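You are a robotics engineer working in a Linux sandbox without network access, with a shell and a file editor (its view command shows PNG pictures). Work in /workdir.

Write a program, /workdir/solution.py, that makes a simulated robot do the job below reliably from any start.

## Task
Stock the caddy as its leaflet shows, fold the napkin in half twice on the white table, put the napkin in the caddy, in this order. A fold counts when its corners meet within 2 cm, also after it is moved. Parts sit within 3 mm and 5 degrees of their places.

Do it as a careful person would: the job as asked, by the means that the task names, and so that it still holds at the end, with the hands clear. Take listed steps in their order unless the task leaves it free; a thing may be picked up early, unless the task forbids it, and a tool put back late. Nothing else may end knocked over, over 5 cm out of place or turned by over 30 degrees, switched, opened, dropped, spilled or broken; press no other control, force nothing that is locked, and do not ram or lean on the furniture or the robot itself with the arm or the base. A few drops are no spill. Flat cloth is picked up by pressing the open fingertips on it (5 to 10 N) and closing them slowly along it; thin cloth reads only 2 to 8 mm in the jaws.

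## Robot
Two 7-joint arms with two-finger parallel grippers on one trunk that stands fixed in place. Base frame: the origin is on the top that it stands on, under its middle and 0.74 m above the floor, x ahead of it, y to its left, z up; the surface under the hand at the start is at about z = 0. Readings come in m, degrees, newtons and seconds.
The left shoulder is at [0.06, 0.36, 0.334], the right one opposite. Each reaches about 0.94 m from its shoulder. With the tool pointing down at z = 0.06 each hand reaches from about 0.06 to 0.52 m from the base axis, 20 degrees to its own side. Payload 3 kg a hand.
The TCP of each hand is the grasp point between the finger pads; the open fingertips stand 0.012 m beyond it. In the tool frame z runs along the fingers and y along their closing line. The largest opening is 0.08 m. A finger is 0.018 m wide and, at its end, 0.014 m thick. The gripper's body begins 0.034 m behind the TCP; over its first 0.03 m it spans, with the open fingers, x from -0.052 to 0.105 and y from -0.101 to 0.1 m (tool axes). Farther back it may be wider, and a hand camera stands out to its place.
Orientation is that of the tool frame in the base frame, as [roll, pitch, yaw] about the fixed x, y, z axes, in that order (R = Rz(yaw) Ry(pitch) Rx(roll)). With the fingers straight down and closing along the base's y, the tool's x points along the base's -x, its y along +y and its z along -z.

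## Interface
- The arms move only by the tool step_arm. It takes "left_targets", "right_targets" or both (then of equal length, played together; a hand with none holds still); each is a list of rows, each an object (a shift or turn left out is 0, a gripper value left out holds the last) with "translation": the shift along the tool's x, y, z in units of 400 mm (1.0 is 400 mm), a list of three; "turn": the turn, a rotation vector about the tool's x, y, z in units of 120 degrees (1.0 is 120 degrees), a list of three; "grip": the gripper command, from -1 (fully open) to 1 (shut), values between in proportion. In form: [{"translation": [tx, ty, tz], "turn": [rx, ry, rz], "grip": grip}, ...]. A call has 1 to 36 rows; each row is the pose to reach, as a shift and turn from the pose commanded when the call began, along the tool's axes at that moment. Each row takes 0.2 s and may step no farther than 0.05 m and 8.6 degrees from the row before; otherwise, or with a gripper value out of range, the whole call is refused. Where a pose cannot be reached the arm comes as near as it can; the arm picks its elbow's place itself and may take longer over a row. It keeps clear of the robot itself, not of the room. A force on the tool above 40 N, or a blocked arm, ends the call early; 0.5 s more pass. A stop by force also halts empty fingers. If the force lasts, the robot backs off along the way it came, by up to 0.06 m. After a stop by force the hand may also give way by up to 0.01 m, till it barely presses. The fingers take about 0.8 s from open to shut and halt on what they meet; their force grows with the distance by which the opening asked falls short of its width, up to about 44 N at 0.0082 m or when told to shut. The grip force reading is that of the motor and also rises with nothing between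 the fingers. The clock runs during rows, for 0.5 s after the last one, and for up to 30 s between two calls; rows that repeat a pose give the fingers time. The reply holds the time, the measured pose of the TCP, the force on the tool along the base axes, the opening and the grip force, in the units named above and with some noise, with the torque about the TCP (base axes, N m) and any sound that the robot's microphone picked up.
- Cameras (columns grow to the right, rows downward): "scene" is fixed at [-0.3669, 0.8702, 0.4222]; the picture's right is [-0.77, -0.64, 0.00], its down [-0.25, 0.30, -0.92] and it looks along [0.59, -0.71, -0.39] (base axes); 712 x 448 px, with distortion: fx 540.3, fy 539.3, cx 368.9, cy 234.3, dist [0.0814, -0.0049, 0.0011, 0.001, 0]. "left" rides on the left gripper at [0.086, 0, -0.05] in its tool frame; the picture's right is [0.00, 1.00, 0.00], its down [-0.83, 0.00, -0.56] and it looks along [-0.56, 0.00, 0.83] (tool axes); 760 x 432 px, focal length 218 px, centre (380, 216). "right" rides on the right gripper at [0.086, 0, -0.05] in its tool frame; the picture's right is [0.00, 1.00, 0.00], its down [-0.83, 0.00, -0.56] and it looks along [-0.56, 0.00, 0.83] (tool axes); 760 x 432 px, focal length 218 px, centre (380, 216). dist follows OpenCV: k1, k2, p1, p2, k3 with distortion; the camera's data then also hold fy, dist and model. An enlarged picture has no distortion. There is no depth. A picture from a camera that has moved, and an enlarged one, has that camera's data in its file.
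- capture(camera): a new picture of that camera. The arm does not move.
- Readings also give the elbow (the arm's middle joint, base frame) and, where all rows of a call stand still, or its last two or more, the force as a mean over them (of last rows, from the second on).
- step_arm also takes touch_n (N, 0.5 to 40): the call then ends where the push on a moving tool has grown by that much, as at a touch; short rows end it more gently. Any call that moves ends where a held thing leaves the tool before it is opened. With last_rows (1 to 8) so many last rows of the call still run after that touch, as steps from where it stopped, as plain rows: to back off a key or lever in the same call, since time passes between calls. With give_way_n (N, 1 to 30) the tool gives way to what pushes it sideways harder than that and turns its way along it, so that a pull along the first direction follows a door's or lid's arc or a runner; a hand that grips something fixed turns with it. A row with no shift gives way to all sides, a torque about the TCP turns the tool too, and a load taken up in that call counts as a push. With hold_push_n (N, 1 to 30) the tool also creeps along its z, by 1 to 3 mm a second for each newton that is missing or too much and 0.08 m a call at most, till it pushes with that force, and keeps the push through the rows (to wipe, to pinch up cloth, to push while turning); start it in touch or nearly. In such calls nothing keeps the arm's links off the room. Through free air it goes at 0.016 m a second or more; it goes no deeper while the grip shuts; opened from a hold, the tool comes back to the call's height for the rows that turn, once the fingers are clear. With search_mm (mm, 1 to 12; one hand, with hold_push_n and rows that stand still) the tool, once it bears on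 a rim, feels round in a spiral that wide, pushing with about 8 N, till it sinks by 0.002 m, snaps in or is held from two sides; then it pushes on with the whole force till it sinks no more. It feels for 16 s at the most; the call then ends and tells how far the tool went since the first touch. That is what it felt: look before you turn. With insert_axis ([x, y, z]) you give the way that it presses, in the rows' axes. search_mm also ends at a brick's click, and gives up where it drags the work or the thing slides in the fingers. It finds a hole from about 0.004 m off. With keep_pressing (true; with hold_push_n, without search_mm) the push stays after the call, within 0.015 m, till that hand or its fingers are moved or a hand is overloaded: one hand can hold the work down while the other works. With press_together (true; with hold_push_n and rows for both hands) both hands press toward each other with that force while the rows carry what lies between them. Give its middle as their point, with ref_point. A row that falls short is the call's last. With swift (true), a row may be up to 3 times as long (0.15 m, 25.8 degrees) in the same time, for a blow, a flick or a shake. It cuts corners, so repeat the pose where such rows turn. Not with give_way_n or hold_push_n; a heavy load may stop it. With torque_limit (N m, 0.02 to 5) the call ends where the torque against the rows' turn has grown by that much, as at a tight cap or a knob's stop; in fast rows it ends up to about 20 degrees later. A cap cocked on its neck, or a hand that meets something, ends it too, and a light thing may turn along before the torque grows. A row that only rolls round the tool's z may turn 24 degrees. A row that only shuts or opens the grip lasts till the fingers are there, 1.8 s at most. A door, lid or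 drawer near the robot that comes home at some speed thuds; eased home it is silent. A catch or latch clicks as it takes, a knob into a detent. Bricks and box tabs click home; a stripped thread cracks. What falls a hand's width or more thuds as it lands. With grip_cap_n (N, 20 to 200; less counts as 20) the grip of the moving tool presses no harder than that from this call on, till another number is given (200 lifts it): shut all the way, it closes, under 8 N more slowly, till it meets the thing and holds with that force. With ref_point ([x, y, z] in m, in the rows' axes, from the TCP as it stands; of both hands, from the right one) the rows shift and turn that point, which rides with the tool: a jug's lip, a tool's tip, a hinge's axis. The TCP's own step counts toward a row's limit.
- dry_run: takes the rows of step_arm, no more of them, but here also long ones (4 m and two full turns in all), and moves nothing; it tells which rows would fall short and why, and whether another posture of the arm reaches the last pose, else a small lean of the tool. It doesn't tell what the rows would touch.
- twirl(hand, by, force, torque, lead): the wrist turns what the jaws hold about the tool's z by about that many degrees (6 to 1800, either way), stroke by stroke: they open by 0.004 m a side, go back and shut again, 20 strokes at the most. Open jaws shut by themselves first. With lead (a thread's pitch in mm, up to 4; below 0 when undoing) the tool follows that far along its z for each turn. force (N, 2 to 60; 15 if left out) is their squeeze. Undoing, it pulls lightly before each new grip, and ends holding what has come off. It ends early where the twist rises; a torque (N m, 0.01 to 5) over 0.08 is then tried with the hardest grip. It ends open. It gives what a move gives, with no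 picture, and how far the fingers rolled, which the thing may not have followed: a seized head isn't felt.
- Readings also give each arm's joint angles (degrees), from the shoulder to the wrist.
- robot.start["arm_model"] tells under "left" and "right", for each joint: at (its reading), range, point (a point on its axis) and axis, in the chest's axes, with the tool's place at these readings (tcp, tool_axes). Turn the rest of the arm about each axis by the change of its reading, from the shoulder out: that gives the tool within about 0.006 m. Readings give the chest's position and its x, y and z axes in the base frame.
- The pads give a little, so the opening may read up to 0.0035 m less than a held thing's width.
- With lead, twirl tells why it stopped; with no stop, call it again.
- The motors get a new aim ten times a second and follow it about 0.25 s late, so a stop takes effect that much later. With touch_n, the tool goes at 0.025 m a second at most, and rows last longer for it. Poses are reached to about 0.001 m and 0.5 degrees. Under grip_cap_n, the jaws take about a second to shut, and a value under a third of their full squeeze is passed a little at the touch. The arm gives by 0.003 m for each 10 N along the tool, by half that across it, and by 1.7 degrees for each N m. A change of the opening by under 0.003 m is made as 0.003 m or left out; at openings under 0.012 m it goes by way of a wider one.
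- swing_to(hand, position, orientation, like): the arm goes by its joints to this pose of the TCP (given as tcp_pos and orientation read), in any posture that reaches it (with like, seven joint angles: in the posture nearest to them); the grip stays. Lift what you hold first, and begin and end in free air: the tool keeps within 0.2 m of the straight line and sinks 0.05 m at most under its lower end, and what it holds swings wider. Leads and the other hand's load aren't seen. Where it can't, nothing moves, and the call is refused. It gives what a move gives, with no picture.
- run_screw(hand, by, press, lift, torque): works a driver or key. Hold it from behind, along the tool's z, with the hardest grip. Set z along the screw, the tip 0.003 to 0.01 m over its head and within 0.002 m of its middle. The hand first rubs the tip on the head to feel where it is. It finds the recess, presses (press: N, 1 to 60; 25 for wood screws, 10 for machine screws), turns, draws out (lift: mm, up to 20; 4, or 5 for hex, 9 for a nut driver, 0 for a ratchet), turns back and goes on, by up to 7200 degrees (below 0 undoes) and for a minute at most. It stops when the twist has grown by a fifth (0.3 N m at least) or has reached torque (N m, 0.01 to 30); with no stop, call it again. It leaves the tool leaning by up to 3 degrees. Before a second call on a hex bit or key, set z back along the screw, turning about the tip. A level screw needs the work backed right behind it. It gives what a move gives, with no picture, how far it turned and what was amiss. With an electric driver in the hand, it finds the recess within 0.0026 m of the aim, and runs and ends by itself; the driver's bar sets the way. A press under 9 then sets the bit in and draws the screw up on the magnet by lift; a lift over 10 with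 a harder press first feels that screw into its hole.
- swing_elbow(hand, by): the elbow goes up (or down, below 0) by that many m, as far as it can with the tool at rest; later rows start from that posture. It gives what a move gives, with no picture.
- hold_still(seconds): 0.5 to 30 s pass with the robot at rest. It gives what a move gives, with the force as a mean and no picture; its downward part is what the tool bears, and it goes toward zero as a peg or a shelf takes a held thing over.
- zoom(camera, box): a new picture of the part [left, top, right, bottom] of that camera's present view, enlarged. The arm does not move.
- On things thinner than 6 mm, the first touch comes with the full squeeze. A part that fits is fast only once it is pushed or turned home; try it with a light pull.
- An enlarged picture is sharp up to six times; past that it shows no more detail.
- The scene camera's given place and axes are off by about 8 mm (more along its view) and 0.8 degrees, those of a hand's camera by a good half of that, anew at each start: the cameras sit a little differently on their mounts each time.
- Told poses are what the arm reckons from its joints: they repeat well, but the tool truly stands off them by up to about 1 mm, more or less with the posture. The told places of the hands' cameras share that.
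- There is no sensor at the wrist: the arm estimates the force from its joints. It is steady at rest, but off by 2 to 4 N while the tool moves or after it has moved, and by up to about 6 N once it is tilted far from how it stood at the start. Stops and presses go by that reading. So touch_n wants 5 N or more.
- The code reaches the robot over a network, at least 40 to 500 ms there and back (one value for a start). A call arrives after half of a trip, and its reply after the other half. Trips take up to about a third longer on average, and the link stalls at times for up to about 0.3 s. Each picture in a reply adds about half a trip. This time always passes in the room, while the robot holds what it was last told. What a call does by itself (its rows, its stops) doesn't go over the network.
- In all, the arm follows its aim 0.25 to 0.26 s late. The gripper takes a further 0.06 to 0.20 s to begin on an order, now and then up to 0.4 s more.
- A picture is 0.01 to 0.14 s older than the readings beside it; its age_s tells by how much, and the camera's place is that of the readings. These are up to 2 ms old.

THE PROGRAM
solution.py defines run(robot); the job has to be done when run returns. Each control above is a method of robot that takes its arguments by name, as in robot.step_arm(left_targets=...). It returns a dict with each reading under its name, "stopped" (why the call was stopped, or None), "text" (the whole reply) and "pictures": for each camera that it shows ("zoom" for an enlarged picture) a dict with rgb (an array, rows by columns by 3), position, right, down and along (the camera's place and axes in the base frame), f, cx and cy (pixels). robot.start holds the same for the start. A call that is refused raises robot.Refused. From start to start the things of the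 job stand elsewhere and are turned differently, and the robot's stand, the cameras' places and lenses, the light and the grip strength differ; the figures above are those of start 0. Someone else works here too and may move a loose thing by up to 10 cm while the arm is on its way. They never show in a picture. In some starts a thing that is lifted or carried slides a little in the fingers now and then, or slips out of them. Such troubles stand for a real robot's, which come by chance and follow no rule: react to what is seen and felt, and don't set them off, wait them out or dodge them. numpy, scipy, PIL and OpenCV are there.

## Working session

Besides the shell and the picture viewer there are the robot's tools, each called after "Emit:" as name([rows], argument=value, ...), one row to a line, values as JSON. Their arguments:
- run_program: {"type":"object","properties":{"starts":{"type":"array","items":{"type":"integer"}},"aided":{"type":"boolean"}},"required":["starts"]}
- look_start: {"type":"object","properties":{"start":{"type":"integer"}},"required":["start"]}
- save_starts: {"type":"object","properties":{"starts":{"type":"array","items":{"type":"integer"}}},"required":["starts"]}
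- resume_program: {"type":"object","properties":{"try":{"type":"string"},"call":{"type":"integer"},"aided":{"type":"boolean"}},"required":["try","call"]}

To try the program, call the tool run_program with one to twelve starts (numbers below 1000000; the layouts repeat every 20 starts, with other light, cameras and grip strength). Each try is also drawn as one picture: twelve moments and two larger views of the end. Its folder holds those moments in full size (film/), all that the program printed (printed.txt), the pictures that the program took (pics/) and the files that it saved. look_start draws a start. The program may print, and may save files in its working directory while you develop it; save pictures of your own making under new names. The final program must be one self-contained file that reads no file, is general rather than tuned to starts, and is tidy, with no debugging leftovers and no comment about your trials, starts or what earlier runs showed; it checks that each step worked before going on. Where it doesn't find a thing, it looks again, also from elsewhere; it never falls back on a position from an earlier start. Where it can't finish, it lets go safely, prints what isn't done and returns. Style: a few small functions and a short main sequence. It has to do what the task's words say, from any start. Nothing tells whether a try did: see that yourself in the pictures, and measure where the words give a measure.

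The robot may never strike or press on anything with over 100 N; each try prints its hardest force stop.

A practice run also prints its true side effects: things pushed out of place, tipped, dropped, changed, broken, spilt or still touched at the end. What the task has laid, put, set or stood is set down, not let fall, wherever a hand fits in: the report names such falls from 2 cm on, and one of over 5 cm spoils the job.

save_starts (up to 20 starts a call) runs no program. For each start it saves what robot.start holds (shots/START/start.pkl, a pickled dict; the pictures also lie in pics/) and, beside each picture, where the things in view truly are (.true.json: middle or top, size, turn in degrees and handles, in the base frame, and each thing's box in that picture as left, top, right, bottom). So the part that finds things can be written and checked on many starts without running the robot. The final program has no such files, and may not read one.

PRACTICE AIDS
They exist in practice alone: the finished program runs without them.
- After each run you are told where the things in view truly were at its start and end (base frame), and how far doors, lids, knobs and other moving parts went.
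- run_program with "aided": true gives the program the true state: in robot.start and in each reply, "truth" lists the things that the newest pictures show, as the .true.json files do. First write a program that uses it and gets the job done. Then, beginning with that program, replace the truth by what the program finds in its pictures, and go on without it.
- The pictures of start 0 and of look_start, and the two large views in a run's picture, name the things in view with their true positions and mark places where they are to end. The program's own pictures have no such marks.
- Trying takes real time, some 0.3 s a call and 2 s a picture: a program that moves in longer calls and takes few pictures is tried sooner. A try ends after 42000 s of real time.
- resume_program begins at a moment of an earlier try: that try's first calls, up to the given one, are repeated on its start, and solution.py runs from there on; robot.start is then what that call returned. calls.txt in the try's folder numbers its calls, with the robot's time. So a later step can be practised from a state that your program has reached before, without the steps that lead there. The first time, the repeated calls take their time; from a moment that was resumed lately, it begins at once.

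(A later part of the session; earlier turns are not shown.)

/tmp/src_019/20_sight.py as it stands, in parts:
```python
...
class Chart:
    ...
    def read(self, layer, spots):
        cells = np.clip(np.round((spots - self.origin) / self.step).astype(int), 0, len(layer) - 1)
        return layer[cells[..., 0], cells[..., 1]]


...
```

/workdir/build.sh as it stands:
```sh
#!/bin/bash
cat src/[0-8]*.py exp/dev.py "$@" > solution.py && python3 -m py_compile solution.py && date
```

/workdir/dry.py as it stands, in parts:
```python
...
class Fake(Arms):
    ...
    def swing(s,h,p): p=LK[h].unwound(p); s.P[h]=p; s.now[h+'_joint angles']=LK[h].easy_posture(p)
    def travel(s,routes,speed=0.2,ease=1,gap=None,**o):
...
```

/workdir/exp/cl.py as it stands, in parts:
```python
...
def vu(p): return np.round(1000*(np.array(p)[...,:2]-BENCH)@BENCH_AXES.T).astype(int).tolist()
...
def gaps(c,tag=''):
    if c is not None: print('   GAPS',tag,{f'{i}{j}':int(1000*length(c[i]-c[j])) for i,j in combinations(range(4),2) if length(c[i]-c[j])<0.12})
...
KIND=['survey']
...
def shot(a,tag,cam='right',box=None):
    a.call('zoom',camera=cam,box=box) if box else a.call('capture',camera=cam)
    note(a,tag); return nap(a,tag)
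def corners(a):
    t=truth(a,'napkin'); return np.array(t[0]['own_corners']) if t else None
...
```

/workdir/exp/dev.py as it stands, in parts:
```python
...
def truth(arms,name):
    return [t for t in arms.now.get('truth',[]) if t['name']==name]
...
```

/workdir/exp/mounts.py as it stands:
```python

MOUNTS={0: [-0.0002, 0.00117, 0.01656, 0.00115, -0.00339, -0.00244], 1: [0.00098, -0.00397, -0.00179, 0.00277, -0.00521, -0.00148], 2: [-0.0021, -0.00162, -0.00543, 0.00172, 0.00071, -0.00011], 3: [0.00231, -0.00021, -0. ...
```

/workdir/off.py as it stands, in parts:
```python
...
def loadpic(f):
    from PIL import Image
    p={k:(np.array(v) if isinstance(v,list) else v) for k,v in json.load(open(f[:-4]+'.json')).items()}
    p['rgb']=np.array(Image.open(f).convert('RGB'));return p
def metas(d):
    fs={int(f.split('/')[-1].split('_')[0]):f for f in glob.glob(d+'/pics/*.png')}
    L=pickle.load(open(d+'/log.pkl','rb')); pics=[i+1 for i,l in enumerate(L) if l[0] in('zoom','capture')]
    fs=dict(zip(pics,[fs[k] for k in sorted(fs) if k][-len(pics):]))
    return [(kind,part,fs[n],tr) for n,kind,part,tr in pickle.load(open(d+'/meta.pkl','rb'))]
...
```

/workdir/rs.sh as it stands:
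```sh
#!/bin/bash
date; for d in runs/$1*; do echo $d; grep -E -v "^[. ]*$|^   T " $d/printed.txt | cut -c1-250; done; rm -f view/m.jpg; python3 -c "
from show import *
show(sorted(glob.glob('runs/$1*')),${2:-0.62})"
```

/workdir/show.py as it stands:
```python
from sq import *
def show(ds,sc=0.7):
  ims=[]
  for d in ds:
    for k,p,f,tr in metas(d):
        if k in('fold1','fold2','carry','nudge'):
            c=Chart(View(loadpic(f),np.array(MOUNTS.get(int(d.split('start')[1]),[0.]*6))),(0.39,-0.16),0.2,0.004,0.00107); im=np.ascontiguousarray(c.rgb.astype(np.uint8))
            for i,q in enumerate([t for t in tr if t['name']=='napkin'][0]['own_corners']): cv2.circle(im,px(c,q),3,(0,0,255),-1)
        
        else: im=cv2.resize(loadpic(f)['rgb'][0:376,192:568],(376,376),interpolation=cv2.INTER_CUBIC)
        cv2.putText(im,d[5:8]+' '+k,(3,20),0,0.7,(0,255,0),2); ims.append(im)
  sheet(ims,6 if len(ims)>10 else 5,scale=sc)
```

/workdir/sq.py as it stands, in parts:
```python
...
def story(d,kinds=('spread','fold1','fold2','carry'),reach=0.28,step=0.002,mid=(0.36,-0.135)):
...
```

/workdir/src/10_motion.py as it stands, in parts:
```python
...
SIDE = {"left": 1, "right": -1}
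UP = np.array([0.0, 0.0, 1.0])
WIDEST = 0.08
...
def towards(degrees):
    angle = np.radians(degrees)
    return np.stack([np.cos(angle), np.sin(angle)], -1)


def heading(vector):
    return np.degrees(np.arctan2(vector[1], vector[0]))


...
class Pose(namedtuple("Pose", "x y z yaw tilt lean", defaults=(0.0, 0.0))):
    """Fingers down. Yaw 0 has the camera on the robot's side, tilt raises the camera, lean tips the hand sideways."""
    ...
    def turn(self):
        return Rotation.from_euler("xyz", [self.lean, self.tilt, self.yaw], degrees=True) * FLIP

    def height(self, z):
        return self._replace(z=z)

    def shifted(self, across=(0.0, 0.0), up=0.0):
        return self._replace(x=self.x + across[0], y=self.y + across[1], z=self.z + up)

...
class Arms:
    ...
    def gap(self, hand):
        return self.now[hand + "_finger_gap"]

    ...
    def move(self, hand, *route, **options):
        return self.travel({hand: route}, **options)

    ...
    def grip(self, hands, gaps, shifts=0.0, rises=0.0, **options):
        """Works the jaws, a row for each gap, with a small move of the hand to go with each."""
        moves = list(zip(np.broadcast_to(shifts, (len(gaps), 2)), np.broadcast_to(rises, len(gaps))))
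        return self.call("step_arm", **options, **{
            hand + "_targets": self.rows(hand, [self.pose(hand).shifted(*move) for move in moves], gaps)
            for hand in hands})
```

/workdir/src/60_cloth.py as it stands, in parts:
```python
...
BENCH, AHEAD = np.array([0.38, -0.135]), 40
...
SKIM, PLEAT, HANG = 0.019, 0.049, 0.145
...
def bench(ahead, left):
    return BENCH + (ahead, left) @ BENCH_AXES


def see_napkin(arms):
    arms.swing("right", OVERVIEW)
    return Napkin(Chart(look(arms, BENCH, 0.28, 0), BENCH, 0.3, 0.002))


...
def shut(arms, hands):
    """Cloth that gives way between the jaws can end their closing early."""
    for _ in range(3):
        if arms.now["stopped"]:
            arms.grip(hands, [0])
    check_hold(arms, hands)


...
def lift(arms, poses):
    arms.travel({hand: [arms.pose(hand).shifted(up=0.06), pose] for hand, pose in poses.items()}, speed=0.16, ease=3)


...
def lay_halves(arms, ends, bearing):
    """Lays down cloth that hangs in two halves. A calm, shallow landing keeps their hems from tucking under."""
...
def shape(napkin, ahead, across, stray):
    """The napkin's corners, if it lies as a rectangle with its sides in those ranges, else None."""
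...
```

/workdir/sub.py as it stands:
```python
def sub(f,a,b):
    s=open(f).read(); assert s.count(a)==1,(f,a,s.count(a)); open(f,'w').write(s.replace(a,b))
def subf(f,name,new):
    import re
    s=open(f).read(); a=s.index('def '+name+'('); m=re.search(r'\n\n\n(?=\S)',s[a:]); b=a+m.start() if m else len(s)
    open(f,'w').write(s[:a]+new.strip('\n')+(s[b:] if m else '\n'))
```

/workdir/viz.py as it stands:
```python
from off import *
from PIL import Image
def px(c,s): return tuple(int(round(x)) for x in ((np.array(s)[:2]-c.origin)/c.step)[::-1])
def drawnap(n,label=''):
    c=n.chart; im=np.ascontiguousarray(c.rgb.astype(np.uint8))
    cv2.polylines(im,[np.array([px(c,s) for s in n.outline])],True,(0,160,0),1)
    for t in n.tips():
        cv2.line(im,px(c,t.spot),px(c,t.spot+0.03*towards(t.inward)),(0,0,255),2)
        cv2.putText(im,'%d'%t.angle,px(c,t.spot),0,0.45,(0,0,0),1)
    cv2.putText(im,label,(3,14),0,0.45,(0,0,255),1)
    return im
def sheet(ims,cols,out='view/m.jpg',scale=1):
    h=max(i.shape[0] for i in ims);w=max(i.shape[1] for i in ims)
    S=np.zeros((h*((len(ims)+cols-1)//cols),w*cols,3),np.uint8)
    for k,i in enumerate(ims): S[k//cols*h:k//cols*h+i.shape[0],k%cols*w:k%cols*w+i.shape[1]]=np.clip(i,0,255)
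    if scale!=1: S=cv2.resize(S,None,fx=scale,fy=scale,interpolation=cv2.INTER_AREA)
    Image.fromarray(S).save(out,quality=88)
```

Emit:
run_program(starts=[1,2,3,4,5,6], aided=true)

```text
start 1: the program ran to its end; ended at 122 s after 67 calls; force stops 0; side effects: none; picture: runs/040_start1/film.png
truly, at the start (base frame, m): white salt shaker middle [0.402, -0.447, 0.04], turned 90.0 degrees; black pepper shaker middle [0.402, -0.52, 0.04], turned 90.0 degrees; hot sauce bottle middle [0.402, -0.593, 0.064], turned -90.0 degrees; honey pot middle [0.328, -0.56, 0.031], turned 90.0 degrees; honey pot lid middle [0.328, -0.48, 0.021], turned 90.0 degrees; steel shaker cap middle [0.254, -0.447, 0.014], turned 90.0 degrees; steel shaker cap middle [0.254, -0.52, 0.014], turned 90.0 degrees; black sauce cap middle [0.254, -0.593, 0.015], turned 90.0 degrees; napkin middle [0.411, -0.239, 0.024], its own corners [[0.364, -0.354, 0.004], [0.411, -0.261, 0.001], [0.502, -0.132, 0.001], [0.342, -0.228, 0.006]], 22% lying open; white table top [0.365, -0.085, 0.0], turned -90.0 degrees; caddy top [0.328, -0.52, 0.006], turned -90.0 degrees; wooden table caddy middle [0.357, -0.52, 0.011], turned -90.0 degrees; leaflet middle [0.632, 0.268, 0.133], turned -95.0 degrees
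truly, at the end (base frame, m): white salt shaker middle [0.403, -0.448, 0.04], turned 90.0 degrees; black pepper shaker middle [0.402, -0.521, 0.04], turned 90.0 degrees; hot sauce bottle middle [0.402, -0.594, 0.064], turned -90.0 degrees; honey pot middle [0.328, -0.561, 0.031], turned 90.0 degrees; honey pot lid middle [0.328, -0.481, 0.021], turned 90.0 degrees; steel shaker cap middle [0.255, -0.447, 0.014], turned 90.0 degrees; steel shaker cap middle [0.254, -0.52, 0.014], turned 90.0 degrees; black sauce cap middle [0.254, -0.593, 0.015], turned 90.0 degrees; napkin middle [0.326, -0.223, 0.007], its own corners [[0.491, -0.307, 0.004], [0.425, -0.16, 0.001], [0.147, -0.093, 0.005], [0.381, -0.267, 0.001]], 42% lying open; white table top [0.365, -0.085, 0.0], turned -90.0 degrees; caddy top [0.328, -0.521, 0.006], turned -90.0 degrees; wooden table caddy middle [0.357, -0.521, 0.011], turned -90.0 degrees

start 2: the program ran to its end; ended at 251 s after 118 calls; force stops 0; side effects: none; picture: runs/040_start2/film.png
truly, at the start (base frame, m): white salt shaker middle [0.402, -0.447, 0.04], turned 90.0 degrees; black pepper shaker middle [0.402, -0.52, 0.04], turned 90.0 degrees; hot sauce bottle middle [0.402, -0.593, 0.064], turned -90.0 degrees; honey pot middle [0.328, -0.56, 0.031], turned 90.0 degrees; honey pot lid middle [0.328, -0.48, 0.021], turned 90.0 degrees; steel shaker cap middle [0.254, -0.447, 0.014], turned 90.0 degrees; steel shaker cap middle [0.254, -0.52, 0.014], turned 90.0 degrees; black sauce cap middle [0.254, -0.593, 0.015], turned 90.0 degrees; napkin middle [0.411, -0.239, 0.024], its own corners [[0.364, -0.354, 0.004], [0.411, -0.261, 0.001], [0.502, -0.132, 0.001], [0.342, -0.228, 0.006]], 22%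 lying open; white table top [0.365, -0.085, 0.0], turned -90.0 degrees; caddy top [0.328, -0.52, 0.006], turned -90.0 degrees; wooden table caddy middle [0.357, -0.52, 0.011], turned -90.0 degrees; leaflet middle [0.632, 0.228, 0.133], turned -94.0 degrees
truly, at the end (base frame, m): white salt shaker middle [0.402, -0.447, 0.04], turned 90.0 degrees; black pepper shaker middle [0.402, -0.52, 0.04], turned 90.0 degrees; hot sauce bottle middle [0.402, -0.593, 0.064], turned -90.0 degrees; honey pot middle [0.328, -0.56, 0.031], turned 90.0 degrees; honey pot lid middle [0.328, -0.48, 0.021], turned 90.0 degrees; steel shaker cap middle [0.254, -0.447, 0.014], turned 90.0 degrees; steel shaker cap middle [0.254, -0.52, 0.014], turned 90.0 degrees; black sauce cap middle [0.254, -0.593, 0.015], turned 90.0 degrees; napkin middle [0.386, -0.188, 0.005], its own corners [[0.594, -0.246, 0.002], [0.467, -0.113, 0.002], [0.145, -0.127, 0.008], [0.451, -0.091, 0.003]], 43% lying open; white table top [0.365, -0.085, 0.0], turned -90.0 degrees; caddy top [0.328, -0.52, 0.006], turned -90.0 degrees; wooden table caddy middle [0.357, -0.52, 0.011], turned -90.0 degrees; leaflet middle [0.632, 0.228, 0.133], turned -94.0 degrees

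start 3: the program ran to its end; ended at 254 s after 113 calls; force stops 0; side effects: tc napkin is still touched; picture: runs/040_start3/film.png
truly, at the start (base frame, m): white salt shaker middle [0.402, -0.447, 0.04], turned 90.0 degrees; black pepper shaker middle [0.402, -0.52, 0.04], turned 90.0 degrees; hot sauce bottle middle [0.402, -0.593, 0.064], turned -90.0 degrees; honey pot middle [0.328, -0.56, 0.031], turned 90.0 degrees; honey pot lid middle [0.328, -0.48, 0.021], turned 90.0 degrees; steel shaker cap middle [0.254, -0.447, 0.014], turned 90.0 degrees; steel shaker cap middle [0.254, -0.52, 0.014], turned 90.0 degrees; black sauce cap middle [0.254, -0.593, 0.015], turned 90.0 degrees; napkin middle [0.411, -0.239, 0.024], its own corners [[0.363, -0.354, 0.004], [0.411, -0.261, 0.001], [0.502, -0.132, 0.001], [0.342, -0.228, 0.006]], 22% lying open; white table top [0.365, -0.085, 0.0], turned -90.0 degrees; caddy top [0.328, -0.52, 0.006], turned -90.0 degrees; wooden table caddy middle [0.357, -0.52, 0.011], turned -90.0 degrees; leaflet middle [0.643, 0.222, 0.133], turned -90.0 degrees
truly, at the end (base frame, m): white salt shaker middle [0.402, -0.447, 0.04], turned 90.0 degrees; black pepper shaker middle [0.402, -0.52, 0.04], turned 90.0 degrees; hot sauce bottle middle [0.402, -0.593, 0.064], turned -90.0 degrees; honey pot middle [0.328, -0.56, 0.031], turned 90.0 degrees; honey pot lid middle [0.328, -0.48, 0.021], turned 90.0 degrees; steel shaker cap middle [0.254, -0.447, 0.014], turned 90.0 degrees; steel shaker cap middle [0.254, -0.52, 0.014], turned 90.0 degrees; black sauce cap middle [0.254, -0.593, 0.015], turned 90.0 degrees; napkin middle [0.352, -0.177, 0.006], its own corners [[0.53, -0.225, 0.002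], [0.457, -0.097, 0.001], [0.144, -0.063, 0.01], [0.433, -0.097, 0.001]], 42% lying open; white table top [0.365, -0.085, 0.0], turned -90.0 degrees; caddy top [0.328, -0.52, 0.006], turned -90.0 degrees; wooden table caddy middle [0.357, -0.52, 0.011], turned -90.0 degrees; leaflet middle [0.643, 0.222, 0.133], turned -90.0 degrees

start 4: the program ran to its end; ended at 126 s after 67 calls; force stops 0; side effects: none; picture: runs/040_start4/film.png
truly, at the start (base frame, m): white salt shaker middle [0.402, -0.447, 0.04], turned 90.0 degrees; black pepper shaker middle [0.402, -0.52, 0.04], turned 90.0 degrees; hot sauce bottle middle [0.402, -0.593, 0.064], turned -90.0 degrees; honey pot middle [0.328, -0.56, 0.031], turned 90.0 degrees; honey pot lid middle [0.328, -0.48, 0.021], turned 90.0 degrees; steel shaker cap middle [0.254, -0.447, 0.014], turned 90.0 degrees; steel shaker cap middle [0.254, -0.52, 0.014], turned 90.0 degrees; black sauce cap middle [0.254, -0.593, 0.015], turned 90.0 degrees; napkin middle [0.411, -0.239, 0.024], its own corners [[0.364, -0.354, 0.004], [0.411, -0.261, 0.001], [0.502, -0.132, 0.001], [0.342, -0.228, 0.006]], 22% lying open; white table top [0.365, -0.085, 0.0], turned -90.0 degrees; caddy top [0.328, -0.52, 0.006], turned -90.0 degrees; wooden table caddy middle [0.357, -0.52, 0.011], turned -90.0 degrees; leaflet middle [0.649, 0.197, 0.133], turned -92.0 degrees
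truly, at the end (base frame, m): white salt shaker middle [0.402, -0.447, 0.04], turned 90.0 degrees; black pepper shaker middle [0.402, -0.52, 0.04], turned 90.0 degrees; hot sauce bottle middle [0.402, -0.593, 0.064], turned -90.0 degrees; honey pot middle [0.328, -0.56, 0.031], turned 90.0 degrees; honey pot lid middle [0.328, -0.48, 0.021], turned 90.0 degrees; steel shaker cap middle [0.254, -0.447, 0.014], turned 90.0 degrees; steel shaker cap middle [0.254, -0.52, 0.014], turned 90.0 degrees; black sauce cap middle [0.254, -0.593, 0.015], turned 90.0 degrees; napkin middle [0.439, -0.262, 0.008], its own corners [[0.618, -0.275, 0.01], [0.487, -0.22, 0.001], [0.258, -0.163, 0.017], [0.493, -0.253, 0.001]], 31% lying open; white table top [0.365, -0.085, 0.0], turned -90.0 degrees; caddy top [0.328, -0.52, 0.006], turned -90.0 degrees; wooden table caddy middle [0.357, -0.52, 0.011], turned -90.0 degrees

start 5: the program ran to its end; ended at 252 s after 121 calls; force stops 0; side effects: none; picture: runs/040_start5/film.png
truly, at the start (base frame, m): white salt shaker middle [0.402, -0.447, 0.04], turned 90.0 degrees; black pepper shaker middle [0.402, -0.52, 0.04], turned 90.0 degrees; hot sauce bottle middle [0.402, -0.593, 0.064], turned -90.0 degrees; honey pot middle [0.328, -0.56, 0.031], turned 90.0 degrees; honey pot lid middle [0.328, -0.48, 0.021], turned 90.0 degrees; steel shaker cap middle [0.254, -0.447, 0.014], turned 90.0 degrees; steel shaker cap middle [0.254, -0.52, 0.014], turned 90.0 degrees; black sauce cap middle [0.254, -0.593, 0.015], turned 90.0 degrees; napkin middle [0.411, -0.239, 0.024], its own corners [[0.364, -0.354, 0.004], [0.411, -0.261, 0.001], [0.502, -0.132, 0.001], [0.342, -0.228, 0.006]], 22% lying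 open; white table top [0.365, -0.085, 0.0], turned -90.0 degrees; caddy top [0.328, -0.52, 0.006], turned -90.0 degrees; wooden table caddy middle [0.357, -0.52, 0.011], turned -90.0 degrees; leaflet middle [0.651, 0.173, 0.133], turned -89.0 degrees
truly, at the end (base frame, m): white salt shaker middle [0.402, -0.447, 0.04], turned 90.0 degrees; black pepper shaker middle [0.402, -0.52, 0.04], turned 90.0 degrees; hot sauce bottle middle [0.402, -0.593, 0.064], turned -90.0 degrees; honey pot middle [0.328, -0.56, 0.031], turned 90.0 degrees; honey pot lid middle [0.328, -0.48, 0.021], turned 90.0 degrees; steel shaker cap middle [0.254, -0.447, 0.014], turned 90.0 degrees; steel shaker cap middle [0.254, -0.52, 0.014], turned 90.0 degrees; black sauce cap middle [0.254, -0.593, 0.015], turned 90.0 degrees; napkin middle [0.308, -0.125, 0.004], its own corners [[0.524, -0.213, 0.001], [0.37, 0.008, 0.001], [0.067, -0.101, 0.002], [0.333, -0.018, 0.008]], 48% lying open; white table top [0.365, -0.085, 0.0], turned -90.0 degrees; caddy top [0.328, -0.52, 0.006], turned -90.0 degrees; wooden table caddy middle [0.357, -0.52, 0.011], turned -90.0 degrees; leaflet middle [0.651, 0.173, 0.133], turned -89.0 degrees; folded beige shorts middle [0.346, 0.325, 0.024], turned -89.0 degrees; folded grey shorts middle [0.338, 0.322, 0.008], turned -91.0 degrees; blue shorts middle [0.334, 0.352, 0.04], its own corners (two of the hem, then the upper outer ends) [[0.391, 0.168, 0.034], [0.407, 0.186, 0.042], [0.487, 0.3, 0.033], [0.487, 0.289, 0.042]], the middle of its top edge [0.495, 0.48, 0.048], 33% lying open

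start 6: the program ran to its end; ended at 97 s after 53 calls; force stops 0; side effects: none; picture: runs/040_start6/film.png
truly, at the start (base frame, m): white salt shaker middle [0.402, -0.447, 0.04], turned 90.0 degrees; black pepper shaker middle [0.402, -0.52, 0.04], turned 90.0 degrees; hot sauce bottle middle [0.402, -0.593, 0.064], turned -90.0 degrees; honey pot middle [0.328, -0.56, 0.031], turned 90.0 degrees; honey pot lid middle [0.328, -0.48, 0.021], turned 90.0 degrees; steel shaker cap middle [0.254, -0.447, 0.014], turned 90.0 degrees; steel shaker cap middle [0.254, -0.52, 0.014], turned 90.0 degrees; black sauce cap middle [0.254, -0.593, 0.015], turned 90.0 degrees; napkin middle [0.411, -0.239, 0.024], its own corners [[0.364, -0.354, 0.004], [0.411, -0.261, 0.001], [0.502, -0.132, 0.001], [0.342, -0.228, 0.006]], 22% lying open; white table top [0.365, -0.085, 0.0], turned -90.0 degrees; caddy top [0.328, -0.52, 0.006], turned -90.0 degrees; wooden table caddy middle [0.357, -0.52, 0.011], turned -90.0 degrees; leaflet middle [0.67, 0.295, 0.133], turned -87.0 degrees
truly, at the end (base frame, m): white salt shaker middle [0.402, -0.447, 0.04], turned 90.0 degrees; black pepper shaker middle [0.402, -0.52, 0.04], turned 90.0 degrees; hot sauce bottle middle [0.402, -0.593, 0.064], turned -90.0 degrees; honey pot middle [0.328, -0.56, 0.031], turned 90.0 degrees; honey pot lid middle [0.328, -0.48, 0.021], turned 90.0 degrees; steel shaker cap middle [0.254, -0.447, 0.014], turned 90.0 degrees; steel shaker cap middle [0.254, -0.52, 0.014], turned 90.0 degrees; black sauce cap middle [0.254, -0.593, 0.015], turned 90.0 degrees; napkin middle [0.45, -0.259, 0.01], its own corners [[0.646, -0.328, 0.003], [0.488, -0.167, 0.001],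 [0.273, -0.21, 0.018], [0.485, -0.26, 0.001]], 33% lying open; white table top [0.365, -0.085, 0.0], turned -90.0 degrees; caddy top [0.328, -0.52, 0.006], turned -90.0 degrees; wooden table caddy middle [0.357, -0.52, 0.011], turned -90.0 degrees
```

```bash
cd /workdir; for d in runs/040*; do echo $d; grep -E "RES|SLIDE|STOP|EXC|TROUBLE|taut" $d/printed.txt | sed -E 's/ +/ /g' | uniq | cut -c1-170; done
```

```text
runs/040_start1
 taut 0.318 [-2, 3]
TROUBLE swing_to was refused: it found no way there; nothing moved
TROUBLE the left arm cannot make a move safely
RES 4.0 0.06 0.0 0.008 f0 1.3 mf 3.6 off [-64 -84] gath [22 22] shut [0 0] lift [ 0 11] g 0.0135 0.0123 0.0123 0.033 
TROUBLE the left arm cannot make a move safely
RES 14.0 0.049 0.0 0.0 f0 1.8 mf 12.0 off [-81 -80] gath [17 19] shut [4 2] lift [0 7] g 0.0123 0.0021 0.0021 0.035 
TROUBLE a move ended early: out of reach
TROUBLE the left arm cannot make a move safely
SLIDE 2 [-2. 21. 14. 20.] 0.0156
SLIDE 4 [-2. 24. 20. 23.] 0.0142
runs/040_start2
 taut 0.409 [-4, 8]
RES 8.0 0.049 0.0 0.0 f0 -0.5 mf 7.4 off [ -6 -20] gath [19 19] shut [6 6] lift [19 -2] g 0.0126 0.0014 0.0014 0.039 
RES 14.0 0.06 33.0 0.0 f0 0.3 mf 13.1 off [ -1 -19] gath [30 30] shut [6 6] lift [16 -1] g 0.0137 0.0018 0.0018 0.035 
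RES 8.0 0.049 0.0 0.011 f0 0.3 mf 7.0 off [-3 -8] gath [0 0] shut [0 0] lift [0 0] g 0.013 0.0 0.0 0.031 
RES 14.0 0.072 33.0 0.0 f0 1.4 mf 13.0 off [-3 -8] gath [37 32] shut [8 8] lift [-5 -4] g 0.013 0.0 0.0 0.032 
RES 4.0 0.06 0.0 0.008 f0 2.0 mf 3.1 off [ 1 -12] gath [18 18] shut [-2 -3] lift [0 0] g 0.0133 0.0 0.0 0.031 
RES 22.0 0.06 33.0 0.0 f0 1.5 mf 19.9 off [ -1 -13] gath [27 26] shut [9 7] lift [19 -2] g 0.014 0.0018 0.0018 0.03 
RES 6.0 0.042 0.0 0.0 f0 0.6 mf 4.9 off [11 -8] gath [15 16] shut [ 0 -2] lift [21 1] g 0.013 0.0018 0.0018 0.028 
RES 14.0 0.049 0.0 0.0 f0 1.2 mf 12.7 off [28 4] gath [20 20] shut [6 6] lift [0 0] g 0.0137 0.0 0.0 0.027 
RES 2.5 0.049 0.0 0.0 f0 0.1 mf 1.5 off [28 2] gath [10 10] shut [-1 0] lift [0 0] g 0.0133 0.0 0.0 0.026 
EXC RuntimeError('cap') [('run', 1024), ('main', 1107), ('grip', 217), ('_dbg', 1005)]
runs/040_start3
 taut 0.408 [-7, 5]
RES 8.0 0.049 0.0 0.011 f0 1.7 mf 7.2 off [ -6 -26] gath [20 19] shut [18 1] lift [ 8 -2] g 0.0124 0.0016 0.0016 0.032 
RES 14.0 0.072 33.0 0.0 f0 2.1 mf 13.1 off [ 3 -28] gath [36 33] shut [7 2] lift [16 -5] g 0.0129 0.0018 0.0018 0.029 
RES 4.0 0.06 0.0 0.008 f0 0.5 mf 3.6 off [ 34 -24] gath [-1 1] shut [0 0] lift [0 0] g 0.0131 0.0 0.0 0.032 
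RES 22.0 0.06 33.0 0.0 f0 2.2 mf 20.7 off [ 33 -20] gath [27 13] shut [5 2] lift [-3 -2] g 0.0124 0.0 0.0 0.031 
RES 6.0 0.042 0.0 0.0 f0 2.9 mf 4.3 off [ 21 -17] gath [1 1] shut [0 0] lift [0 0] g 0.0124 0.0 0.0 0.027 
RES 14.0 0.049 0.0 0.0 f0 0.7 mf 13.1 off [ 18 -19] gath [0 0] shut [0 0] lift [0 0] g 0.0136 0.0 0.0 0.026 
RES 2.5 0.049 0.0 0.0 f0 2.0 mf 2.1 off [ 19 -19] gath [-4 -1] shut [1 0] lift [0 0] g 0.0126 0.0 0.0 0.027 
RES 14.0 0.049 33.0 0.0 f0 2.8 mf 12.4 off [ 13 -16] gath [17 14] shut [15 1] lift [-4 -4] g 0.0131 0.0 0.0 0.026 
EXC RuntimeError('cap') [('run', 1024), ('main', 1099), ('grip', 217), ('_dbg', 1005)]
runs/040_start4
 taut 0.355 [-5, 3]
TROUBLE swing_to was refused: it found no way there; nothing moved
RES 22.0 0.06 33.0 0.0 f0 0.6 mf 4.5 off [-16 -34] gath [0 0] shut [0 0] lift [0 0] g 0.0598 0.0 0.0 0.049 
TROUBLE the left arm cannot make a move safely
RES 14.0 0.06 33.0 0.0 f0 1.1 mf 12.6 off [-17 -32] gath [25 20] shut [3 1] lift [1 1] g 0.0132 0.0042 0.0021 0.047 
TROUBLE the left arm cannot make a move safely
SLIDE 2 [0. 2. 8. 1.] 0.014
SLIDE 4 [18. 24. 24. 23.] 0.0148
runs/040_start5
 taut 0.435 [-4, 5]
RES 6.0 0.042 0.0 0.0 f0 0.2 mf 5.0 off [ -5 -54] gath [18 16] shut [1 1] lift [-4 -4] g 0.0115 0.0007 0.0005 0.033 
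RES 14.0 0.049 0.0 0.0 f0 0.0 mf 13.2 off [ -9 -52] gath [20 20] shut [9 0] lift [2 3] g 0.011 0.0018 0.0018 0.028 row 15 
RES 2.5 0.049 0.0 0.0 f0 2.4 mf 1.5 off [-11 -50] gath [0 1] shut [0 0] lift [0 0] g 0.0121 0.0 0.0 0.028 
RES 14.0 0.049 33.0 0.0 f0 -0.5 mf 13.5 off [-19 -47] gath [20 18] shut [ 3 -1] lift [17 0] g 0.0124 0.0016 0.0016 0.028 
RES 4.0 0.049 0.0 0.0 f0 -1.3 mf 3.9 off [ -3 -47] gath [9 9] shut [-5 -4] lift [0 0] g 0.011 0.0014 0.0 0.028 
RES 24.0 0.049 33.0 0.0 f0 1.1 mf 21.0 off [ -8 -50] gath [17 17] shut [2 2] lift [16 2] g 0.0113 0.0022 0.0022 0.029 row 15 
RES 8.0 0.049 0.0 0.0 f0 1.1 mf 7.4 off [-11 -50] gath [14 13] shut [-1 -4] lift [16 -3] g 0.0133 0.0081 0.0018 0.028 
RES 14.0 0.06 33.0 0.0 f0 0.2 mf 13.2 off [ 13 -46] gath [15 22] shut [ 2 -2] lift [23 14] g 0.0108 0.0032 0.0032 0.037 row 18 
RES 8.0 0.049 0.0 0.011 f0 -0.9 mf 7.3 off [ 8 -43] gath [16 16] shut [-6 -5] lift [8 3] g 0.0122 0.002 0.002 0.029 
EXC RuntimeError('cap') [('run', 1024), ('main', 1093), ('move', 196), ('travel', 186), ('_dbg', 1005)]
runs/040_start6
 taut 0.415 [-8, 4]
RES 2.5 0.049 0.0 0.0 f0 1.8 mf 1.8 off [-34 -71] gath [3 4] shut [0 0] lift [ 1 18] g 0.0131 0.0017 0.0017 0.041 
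TROUBLE the left arm cannot make a move safely
EXC Trouble('the left arm cannot make a move safely') [('run', 1024), ('main', 1113), ('move', 196), ('travel', 184)]
```

```bash
cd /workdir && rm -f view/m.jpg; python3 - <<'EOF'
from sq import *
ims=[]
for s in (2,3,5):
    d=f'runs/040_start{s}'
    row=[cv2.resize(story(d)[2],(240,240))]
    for k,p,f,tr in metas(d):
        if k=='up': row.append(cv2.resize(loadpic(f)['rgb'][72:432,200:560],(240,240),interpolation=cv2.INTER_AREA))
    ims+=row[:8]
sheet(ims,8,scale=0.85)
EOF
```

```text
(no output)
```

View /workdir/view/m.jpg

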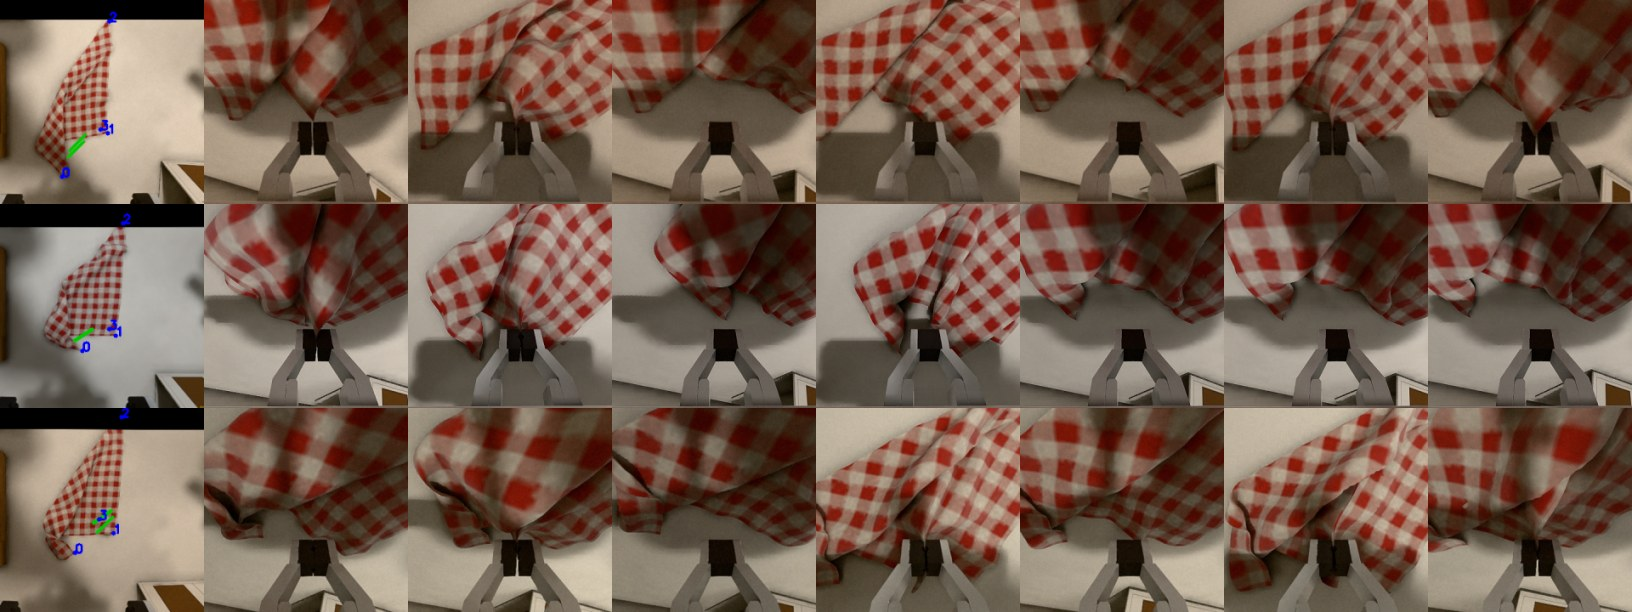

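```bash
cd /workdir; sed -n 74,82p runs/038_start1/calls.txt | cut -c1-120; cat exp/v.py
cat > exp/v.py <<'EOF'
def cz(a,tag):
    t=truth(a,'napkin')[0]; c=np.array(t['own_corners']); print(tag,vu(c),np.round(1000*c[:,2]).astype(int),t['top_z'],a.gap('left'),a.gap('right'),a.now['time_s'],(a.now['stopped'] or '')[:60])
def ruck(arms, grasp, strokes):
    arms.swing("right", grasp.height(0.13))
    down = grasp.turn.inv().apply(-UP).tolist()
    arms.move("right", grasp.height(0.045), gap=WIDEST)
    for narrow in strokes:
        arms.move("right", grasp.height(SKIM + grasp.tilt / 10000))
        arms.grip(["right"], [WIDEST] * 4 + [*np.arange(WIDEST, narrow - 0.001, -0.003)], hold_push_n=8, insert_axis=down)
        cz(arms,'stroke')
        arms.grip(["right"], [narrow, narrow, WIDEST, WIDEST], rises=0.012)
        cz(arms,'open')
def main(a):
    global CAP,DRY
    CAP=1000; DRY=True; a.mount=np.array(MOUNTS[1]); arms=a
    KIND[0]='fold1'; n=see_napkin(a); corners_=shape(n,(0.14,0.182),(0.29,0.36),0.03); cz(a,'start')
    bearing = heading(corners_[2:].sum(0) - corners_[:2].sum(0)) - 90
    along, left = towards(bearing + np.array([0, 90]))
    hem = Pose(*(corners_[1:3].mean(0) - 0.02 * along), 0.03, bearing, 33)
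    crease = Pose(*(hem.spot - 0.124 * along), 0.027, bearing)
    mid=Pose(*(hem.spot-0.07*along),0,bearing,18)
    ruck(a,mid,(0.05,0.05))
    a.move('right',mid.height(0.07),crease.shifted(-0.03*along-0.2*left,0.12),gap=0.06); shot(a,'ruck'); cz(a,'ruck')
    a.swing('left',hem.height(0.13)); shot(a,'over','left')
    a.move('left',hem.height(0.07),gap=0.06)
    over = crease.shifted(-0.012 * along, 0.05)
    a.move('right',over.shifted(-0.08*left,0.015),over)
    a.travel({'left':[hem],'right':[crease]},speed=0.08); shot(a,'down','left'); cz(a,'down')
    a.grip(SIDE,[*np.linspace(0.054,0.013,7),0]); cz(a,'shut'); shut(a,SIDE); shot(a,'both','left')
    ends = {"left": Pose(*bench(0.07, -0.115), 0.025, AHEAD, 33), "right": Pose(*bench(-0.054, -0.115), 0.022, AHEAD)}
    lift(arms, {hand: end.shifted(0.12 * left, HANG + 0.03) for hand, end in ends.items()})
    shot(arms,'hang2'); cz(a,'hang')
    lay_halves(arms, ends, AHEAD - 90)
    KIND[0]='fold2'; n=see_napkin(a); gaps(corners(a),'2'); cz(a,'end'); shape(n,(0.13,0.2),(0.13,0.2),0.03)
EOF
./build.sh exp/mounts.py exp/cl.py exp/v.py
```

```text
74 162.8 s step_arm
75 164.5 s step_arm
76 166.2 s step_arm
77 168.0 s swing_to
78 170.2 s swing_to
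79 170.4 s zoom
80 172.5 s swing_to
81 173.7 s step_arm
82 174.6 s step_arm
def main(a):
    global CAP,DRY; CAP=400; DRY=True; a.mount=np.array(MOUNTS[4]); u=BENCH_AXES[1]; v=BENCH_AXES[0]
    def rep(tag):
        a.call('capture',camera='right'); c=corners(a); l,r=a.pose('left').place,a.pose('right').place; e=(l-r)/length(l-r); m=(l+r)/2
        s=1000*(c-m)@e
        print(tag,'delta %.0f %.0f'%(s[3]-s[0],s[2]-s[1]),'s',s.round(),'v',(1000*(c-m)[:,:2]@v).round(),'z',(1000*c[:,2]).round(),'span %.4f'%span(a),[round(float(a.now[h+'_ft_force'][:2]@u)) for h in SIDE],[a.gap(h) for h in SIDE])
    for n in (9,7):
        r=a.travel({'left':[a.pose('left').shifted(0.012*u)],'right':[a.pose('right').shifted(-0.012*u)]},speed=0.01,touch_n=n); print(r['stopped']); rep('taut')
    apart=span(a)-0.008
    lay(a, abreast(a, bench(-0.072, -0.025), 0.022, AHEAD, apart), AHEAD + 180, HANG)
    lay_over(a, SIDE, AHEAD + 180, 0.05); let_go(a)
    KIND[0]='fold1'; n=see_napkin(a); gaps(corners(a),'1')
    q=shape(n,(0.13,0.2),(0.29,0.36),0.04)
    fold_second(a,q); KIND[0]='fold2'; n=see_napkin(a); gaps(corners(a),'2'); shape(n,(0.12,0.21),(0.12,0.21),0.04)
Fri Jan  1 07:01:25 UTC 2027
```

Emit:
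resume_program(try="038_start1", call=79, aided=true)

```text
start 1: the program ran to its end; ended at 232 s after 30 calls; force stops 0; side effects: none; picture: runs/041_start1/film.png
truly, at the start (base frame, m): white salt shaker middle [0.402, -0.447, 0.04], turned 90.0 degrees; black pepper shaker middle [0.402, -0.52, 0.04], turned 90.0 degrees; hot sauce bottle middle [0.402, -0.593, 0.064], turned -90.0 degrees; honey pot middle [0.328, -0.56, 0.031], turned 90.0 degrees; honey pot lid middle [0.328, -0.48, 0.021], turned 90.0 degrees; steel shaker cap middle [0.254, -0.447, 0.014], turned 90.0 degrees; steel shaker cap middle [0.254, -0.52, 0.014], turned 90.0 degrees; black sauce cap middle [0.254, -0.593, 0.015], turned 90.0 degrees; napkin middle [0.411, -0.239, 0.024], its own corners [[0.364, -0.354, 0.004], [0.411, -0.261, 0.001], [0.502, -0.132, 0.001], [0.342, -0.228, 0.006]], 22% lying open; white table top [0.365, -0.085, 0.0], turned -90.0 degrees; caddy top [0.328, -0.52, 0.006], turned -90.0 degrees; wooden table caddy middle [0.357, -0.52, 0.011], turned -90.0 degrees; leaflet middle [0.632, 0.268, 0.133], turned -95.0 degrees
truly, at the end (base frame, m): white salt shaker middle [0.402, -0.447, 0.04], turned 90.0 degrees; black pepper shaker middle [0.402, -0.52, 0.04], turned 90.0 degrees; hot sauce bottle middle [0.402, -0.593, 0.064], turned -90.0 degrees; honey pot middle [0.328, -0.56, 0.031], turned 90.0 degrees; honey pot lid middle [0.328, -0.48, 0.021], turned 90.0 degrees; steel shaker cap middle [0.254, -0.447, 0.014], turned 90.0 degrees; steel shaker cap middle [0.254, -0.52, 0.014], turned 90.0 degrees; black sauce cap middle [0.254, -0.593, 0.015], turned 90.0 degrees; napkin middle [0.396, -0.183, 0.006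], its own corners [[0.445, -0.071, 0.001], [0.418, -0.07, 0.001], [0.305, -0.109, 0.001], [0.357, -0.128, 0.001]], 32% lying open; white table top [0.365, -0.085, 0.0], turned -90.0 degrees; caddy top [0.328, -0.52, 0.006], turned -90.0 degrees; blue shorts middle [0.334, 0.352, 0.04], its own corners (two of the hem, then the upper outer ends) [[0.391, 0.168, 0.034], [0.407, 0.186, 0.042], [0.487, 0.3, 0.033], [0.487, 0.289, 0.042]], the middle of its top edge [0.495, 0.48, 0.048], 33% lying open; folded beige shorts middle [0.346, 0.325, 0.024], turned -89.0 degrees; folded grey shorts middle [0.338, 0.322, 0.008], turned -91.0 degrees; leaflet middle [0.632, 0.268, 0.133], turned -95.0 degrees; wooden table caddy middle [0.357, -0.52, 0.011], turned -90.0 degrees
```

```bash
cd /workdir; ./rs.sh 041 0.85
```

```text
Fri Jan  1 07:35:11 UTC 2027
runs/041_start1
   shape [164, 335, 164, 338] [1, 2, 9, 1] 7 dg -8
start [[75, -188], [76, 141], [70, 150], [74, -180]] [2 3 1 1] 0.017 0.0801 0.0801 171.3 
stroke [[74, -175], [78, 125], [71, 135], [73, -166]] [2 3 1 1] 0.028 0.0801 0.0492 179.4 
open [[74, -175], [78, 125], [71, 135], [73, -166]] [2 3 1 1] 0.027 0.0801 0.0798 181.1 
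stroke [[75, -161], [77, 113], [71, 122], [74, -153]] [2 3 1 1] 0.036 0.0801 0.0495 185.8 
open [[75, -161], [77, 113], [71, 122], [74, -152]] [2 3 1 1] 0.036 0.0801 0.0801 187.8 
ruck [[75, -161], [77, 113], [71, 122], [74, -152]] [2 3 1 1] 0.036 0.0801 0.06 190.8 
down [[75, -161], [77, 113], [71, 122], [74, -152]] [2 3 1 1] 0.035 0.06 0.06 199.1 
shut [[78, -156], [77, 113], [71, 122], [76, -149]] [2 3 1 1] 0.034 0.0126 0.0123 212.3 
hang [[89, 0], [86, 4], [-28, 56], [7, -15]] [51 41  1  1] 0.204 0.0126 0.0123 214.8 
   GAPS 2 {'01': 27, '03': 104, '12': 119, '13': 84, '23': 55}
end [[91, 7], [71, 25], [-41, 68], [-13, 20]] [1 1 1 1] 0.031 0.0795 0.0801 231.2 
   shape [149, 144, 285, 273] [1, 2, 4, 103] 37 dg 165
real 429.1671576499939 07:34:25
```

View /workdir/view/m.jpg

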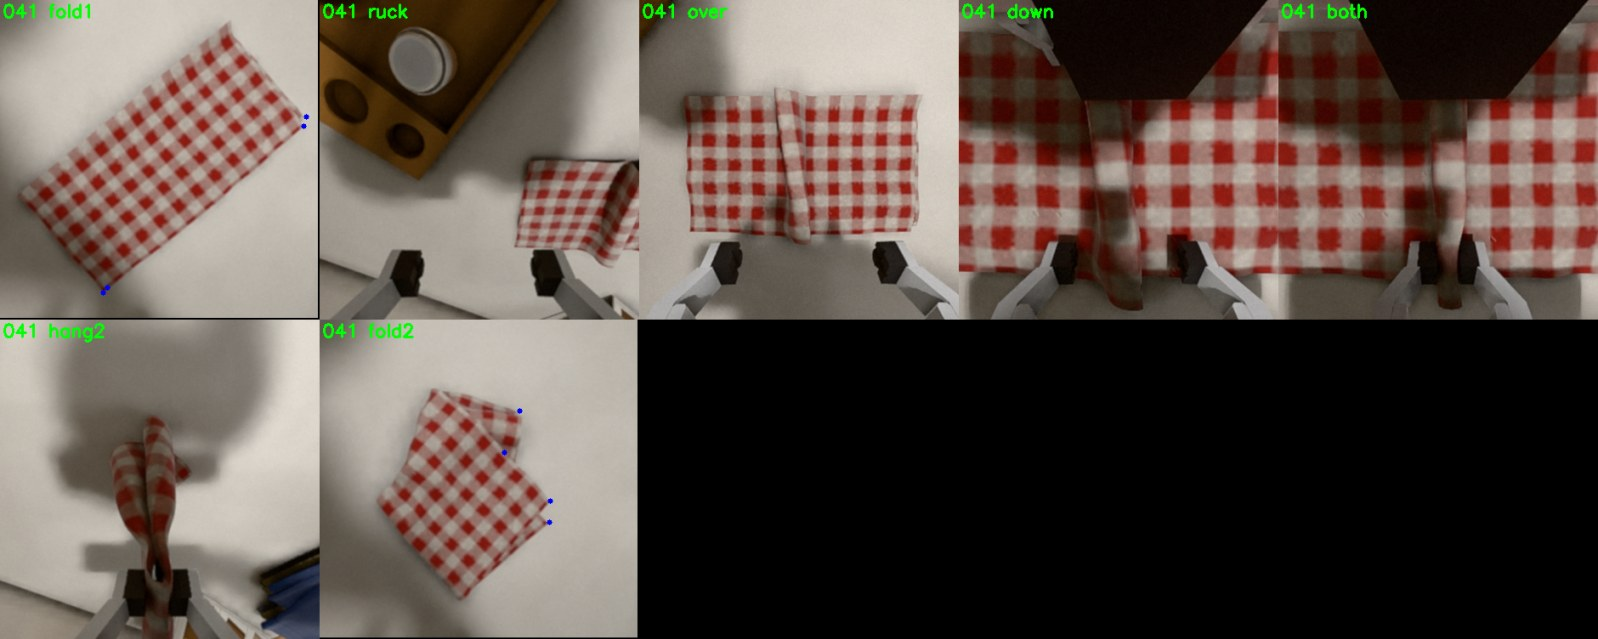

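```bash
cd /workdir; python3 - <<'EOF'
from sub import *
subf('exp/v.py','ruck','''
def ruck(arms, grasp, strokes):
    arms.swing("left", grasp.height(0.13))
    arms.move("left", grasp.height(0.045), gap=WIDEST)
    for narrow in strokes:
        arms.move("left", grasp.height(SKIM))
        arms.grip(["left"], [WIDEST] * 4 + [*np.linspace(WIDEST, narrow, 11)], hold_push_n=8)
        cz(arms,'stroke')
        arms.grip(["left"], [narrow, narrow, WIDEST], rises=[0.008, 0.011, 0.012])
        cz(arms,'open')

''')
s=open('exp/v.py').read()
s=s[:s.index('def main')] if 'def main' in s else s
s+='''
def main(a):
    global CAP,DRY
    CAP=1000; DRY=True; a.mount=np.array(MOUNTS[1]); arms=a
    KIND[0]='fold1'; n=see_napkin(a); corners_=shape(n,(0.14,0.182),(0.29,0.36),0.03); cz(a,'start')
    bearing = heading(corners_[2:].sum(0) - corners_[:2].sum(0)) - 90
    along, left = towards(bearing + np.array([0, 90]))
    hem = Pose(*(corners_[1:3].mean(0) - 0.02 * along), 0.021, bearing, 33)
    crease = Pose(*(hem.spot - 0.124 * along), 0.019, bearing)
    mid=Pose(*(hem.spot-0.07*along),0,bearing)
    a.move('right',crease.shifted(0.03*along-0.24*left,0.17),gap=0.06)
    ruck(a,mid,(0.046,0.042))
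    a.move('left',mid.height(0.06),hem.height(0.06),gap=0.06); shot(a,'over','left')
    over = crease.shifted(-0.012 * along, 0.055)
    a.move('right',over.shifted(-0.08*left,0.015),over)
    a.travel({'left':[hem],'right':[crease]},speed=0.08); shot(a,'down','left'); cz(a,'down')
    a.grip(SIDE,[*np.linspace(0.054,0.013,7),0],rises=np.linspace(0,0.001,8)); cz(a,'shut'); shut(a,SIDE); shot(a,'both','left'); shot(a,'both')
    ends = {"left": Pose(*bench(0.07, -0.115), 0.025, AHEAD, 33), "right": Pose(*bench(-0.054, -0.115), 0.022, AHEAD)}
    lift(arms, {hand: end.shifted(0.12 * left, HANG + 0.03) for hand, end in ends.items()})
    shot(arms,'hang2'); cz(a,'hang')
    lay_halves(arms, ends, AHEAD - 90)
    KIND[0]='fold2'; n=see_napkin(a); gaps(corners(a),'2'); cz(a,'end'); shape(n,(0.13,0.2),(0.13,0.2),0.03)
'''
open('exp/v.py','w').write(s)
EOF
./build.sh exp/mounts.py exp/cl.py exp/v.py
```

```text
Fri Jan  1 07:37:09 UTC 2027
```

Emit:
resume_program(try="038_start1", call=79, aided=true)

```text
start 1: the program ran to its end; ended at 233 s after 29 calls; force stops 0; side effects: none; picture: runs/042_start1/film.png
truly, at the start (base frame, m): white salt shaker middle [0.402, -0.447, 0.04], turned 90.0 degrees; black pepper shaker middle [0.402, -0.52, 0.04], turned 90.0 degrees; hot sauce bottle middle [0.402, -0.593, 0.064], turned -90.0 degrees; honey pot middle [0.328, -0.56, 0.031], turned 90.0 degrees; honey pot lid middle [0.328, -0.48, 0.021], turned 90.0 degrees; steel shaker cap middle [0.254, -0.447, 0.014], turned 90.0 degrees; steel shaker cap middle [0.254, -0.52, 0.014], turned 90.0 degrees; black sauce cap middle [0.254, -0.593, 0.015], turned 90.0 degrees; napkin middle [0.411, -0.239, 0.024], its own corners [[0.364, -0.354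, 0.004], [0.411, -0.261, 0.001], [0.502, -0.132, 0.001], [0.342, -0.228, 0.006]], 22% lying open; white table top [0.365, -0.085, 0.0], turned -90.0 degrees; caddy top [0.328, -0.52, 0.006], turned -90.0 degrees; wooden table caddy middle [0.357, -0.52, 0.011], turned -90.0 degrees; leaflet middle [0.632, 0.268, 0.133], turned -95.0 degrees
truly, at the end (base frame, m): white salt shaker middle [0.402, -0.447, 0.04], turned 90.0 degrees; black pepper shaker middle [0.402, -0.52, 0.04], turned 90.0 degrees; hot sauce bottle middle [0.402, -0.593, 0.064], turned -90.0 degrees; honey pot middle [0.328, -0.56, 0.031], turned 90.0 degrees; honey pot lid middle [0.328, -0.48, 0.021], turned 90.0 degrees; steel shaker cap middle [0.254, -0.447, 0.014], turned 90.0 degrees; steel shaker cap middle [0.254, -0.52, 0.014], turned 90.0 degrees; black sauce cap middle [0.254, -0.593, 0.015], turned 90.0 degrees; napkin middle [0.433, -0.2, 0.004], its own corners [[0.466, -0.104, 0.001], [0.421, -0.089, 0.004], [0.403, -0.082, 0.001], [0.445, -0.098, 0.001]], 29% lying open; white table top [0.365, -0.085, 0.0], turned -90.0 degrees; caddy top [0.328, -0.52, 0.006], turned -90.0 degrees; blue shorts middle [0.334, 0.352, 0.04], its own corners (two of the hem, then the upper outer ends) [[0.391, 0.168, 0.034], [0.407, 0.186, 0.042], [0.487, 0.3, 0.033], [0.487, 0.289, 0.042]], the middle of its top edge [0.495, 0.48, 0.048], 33% lying open; folded beige shorts middle [0.346, 0.325, 0.024], turned -89.0 degrees; folded grey shorts middle [0.338, 0.322, 0.008], turned -91.0 degrees; leaflet middle [0.632, 0.268, 0.133], turned -95.0 degrees; wooden table caddy middle [0.357, -0.52, 0.011], turned -90.0 degrees
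```

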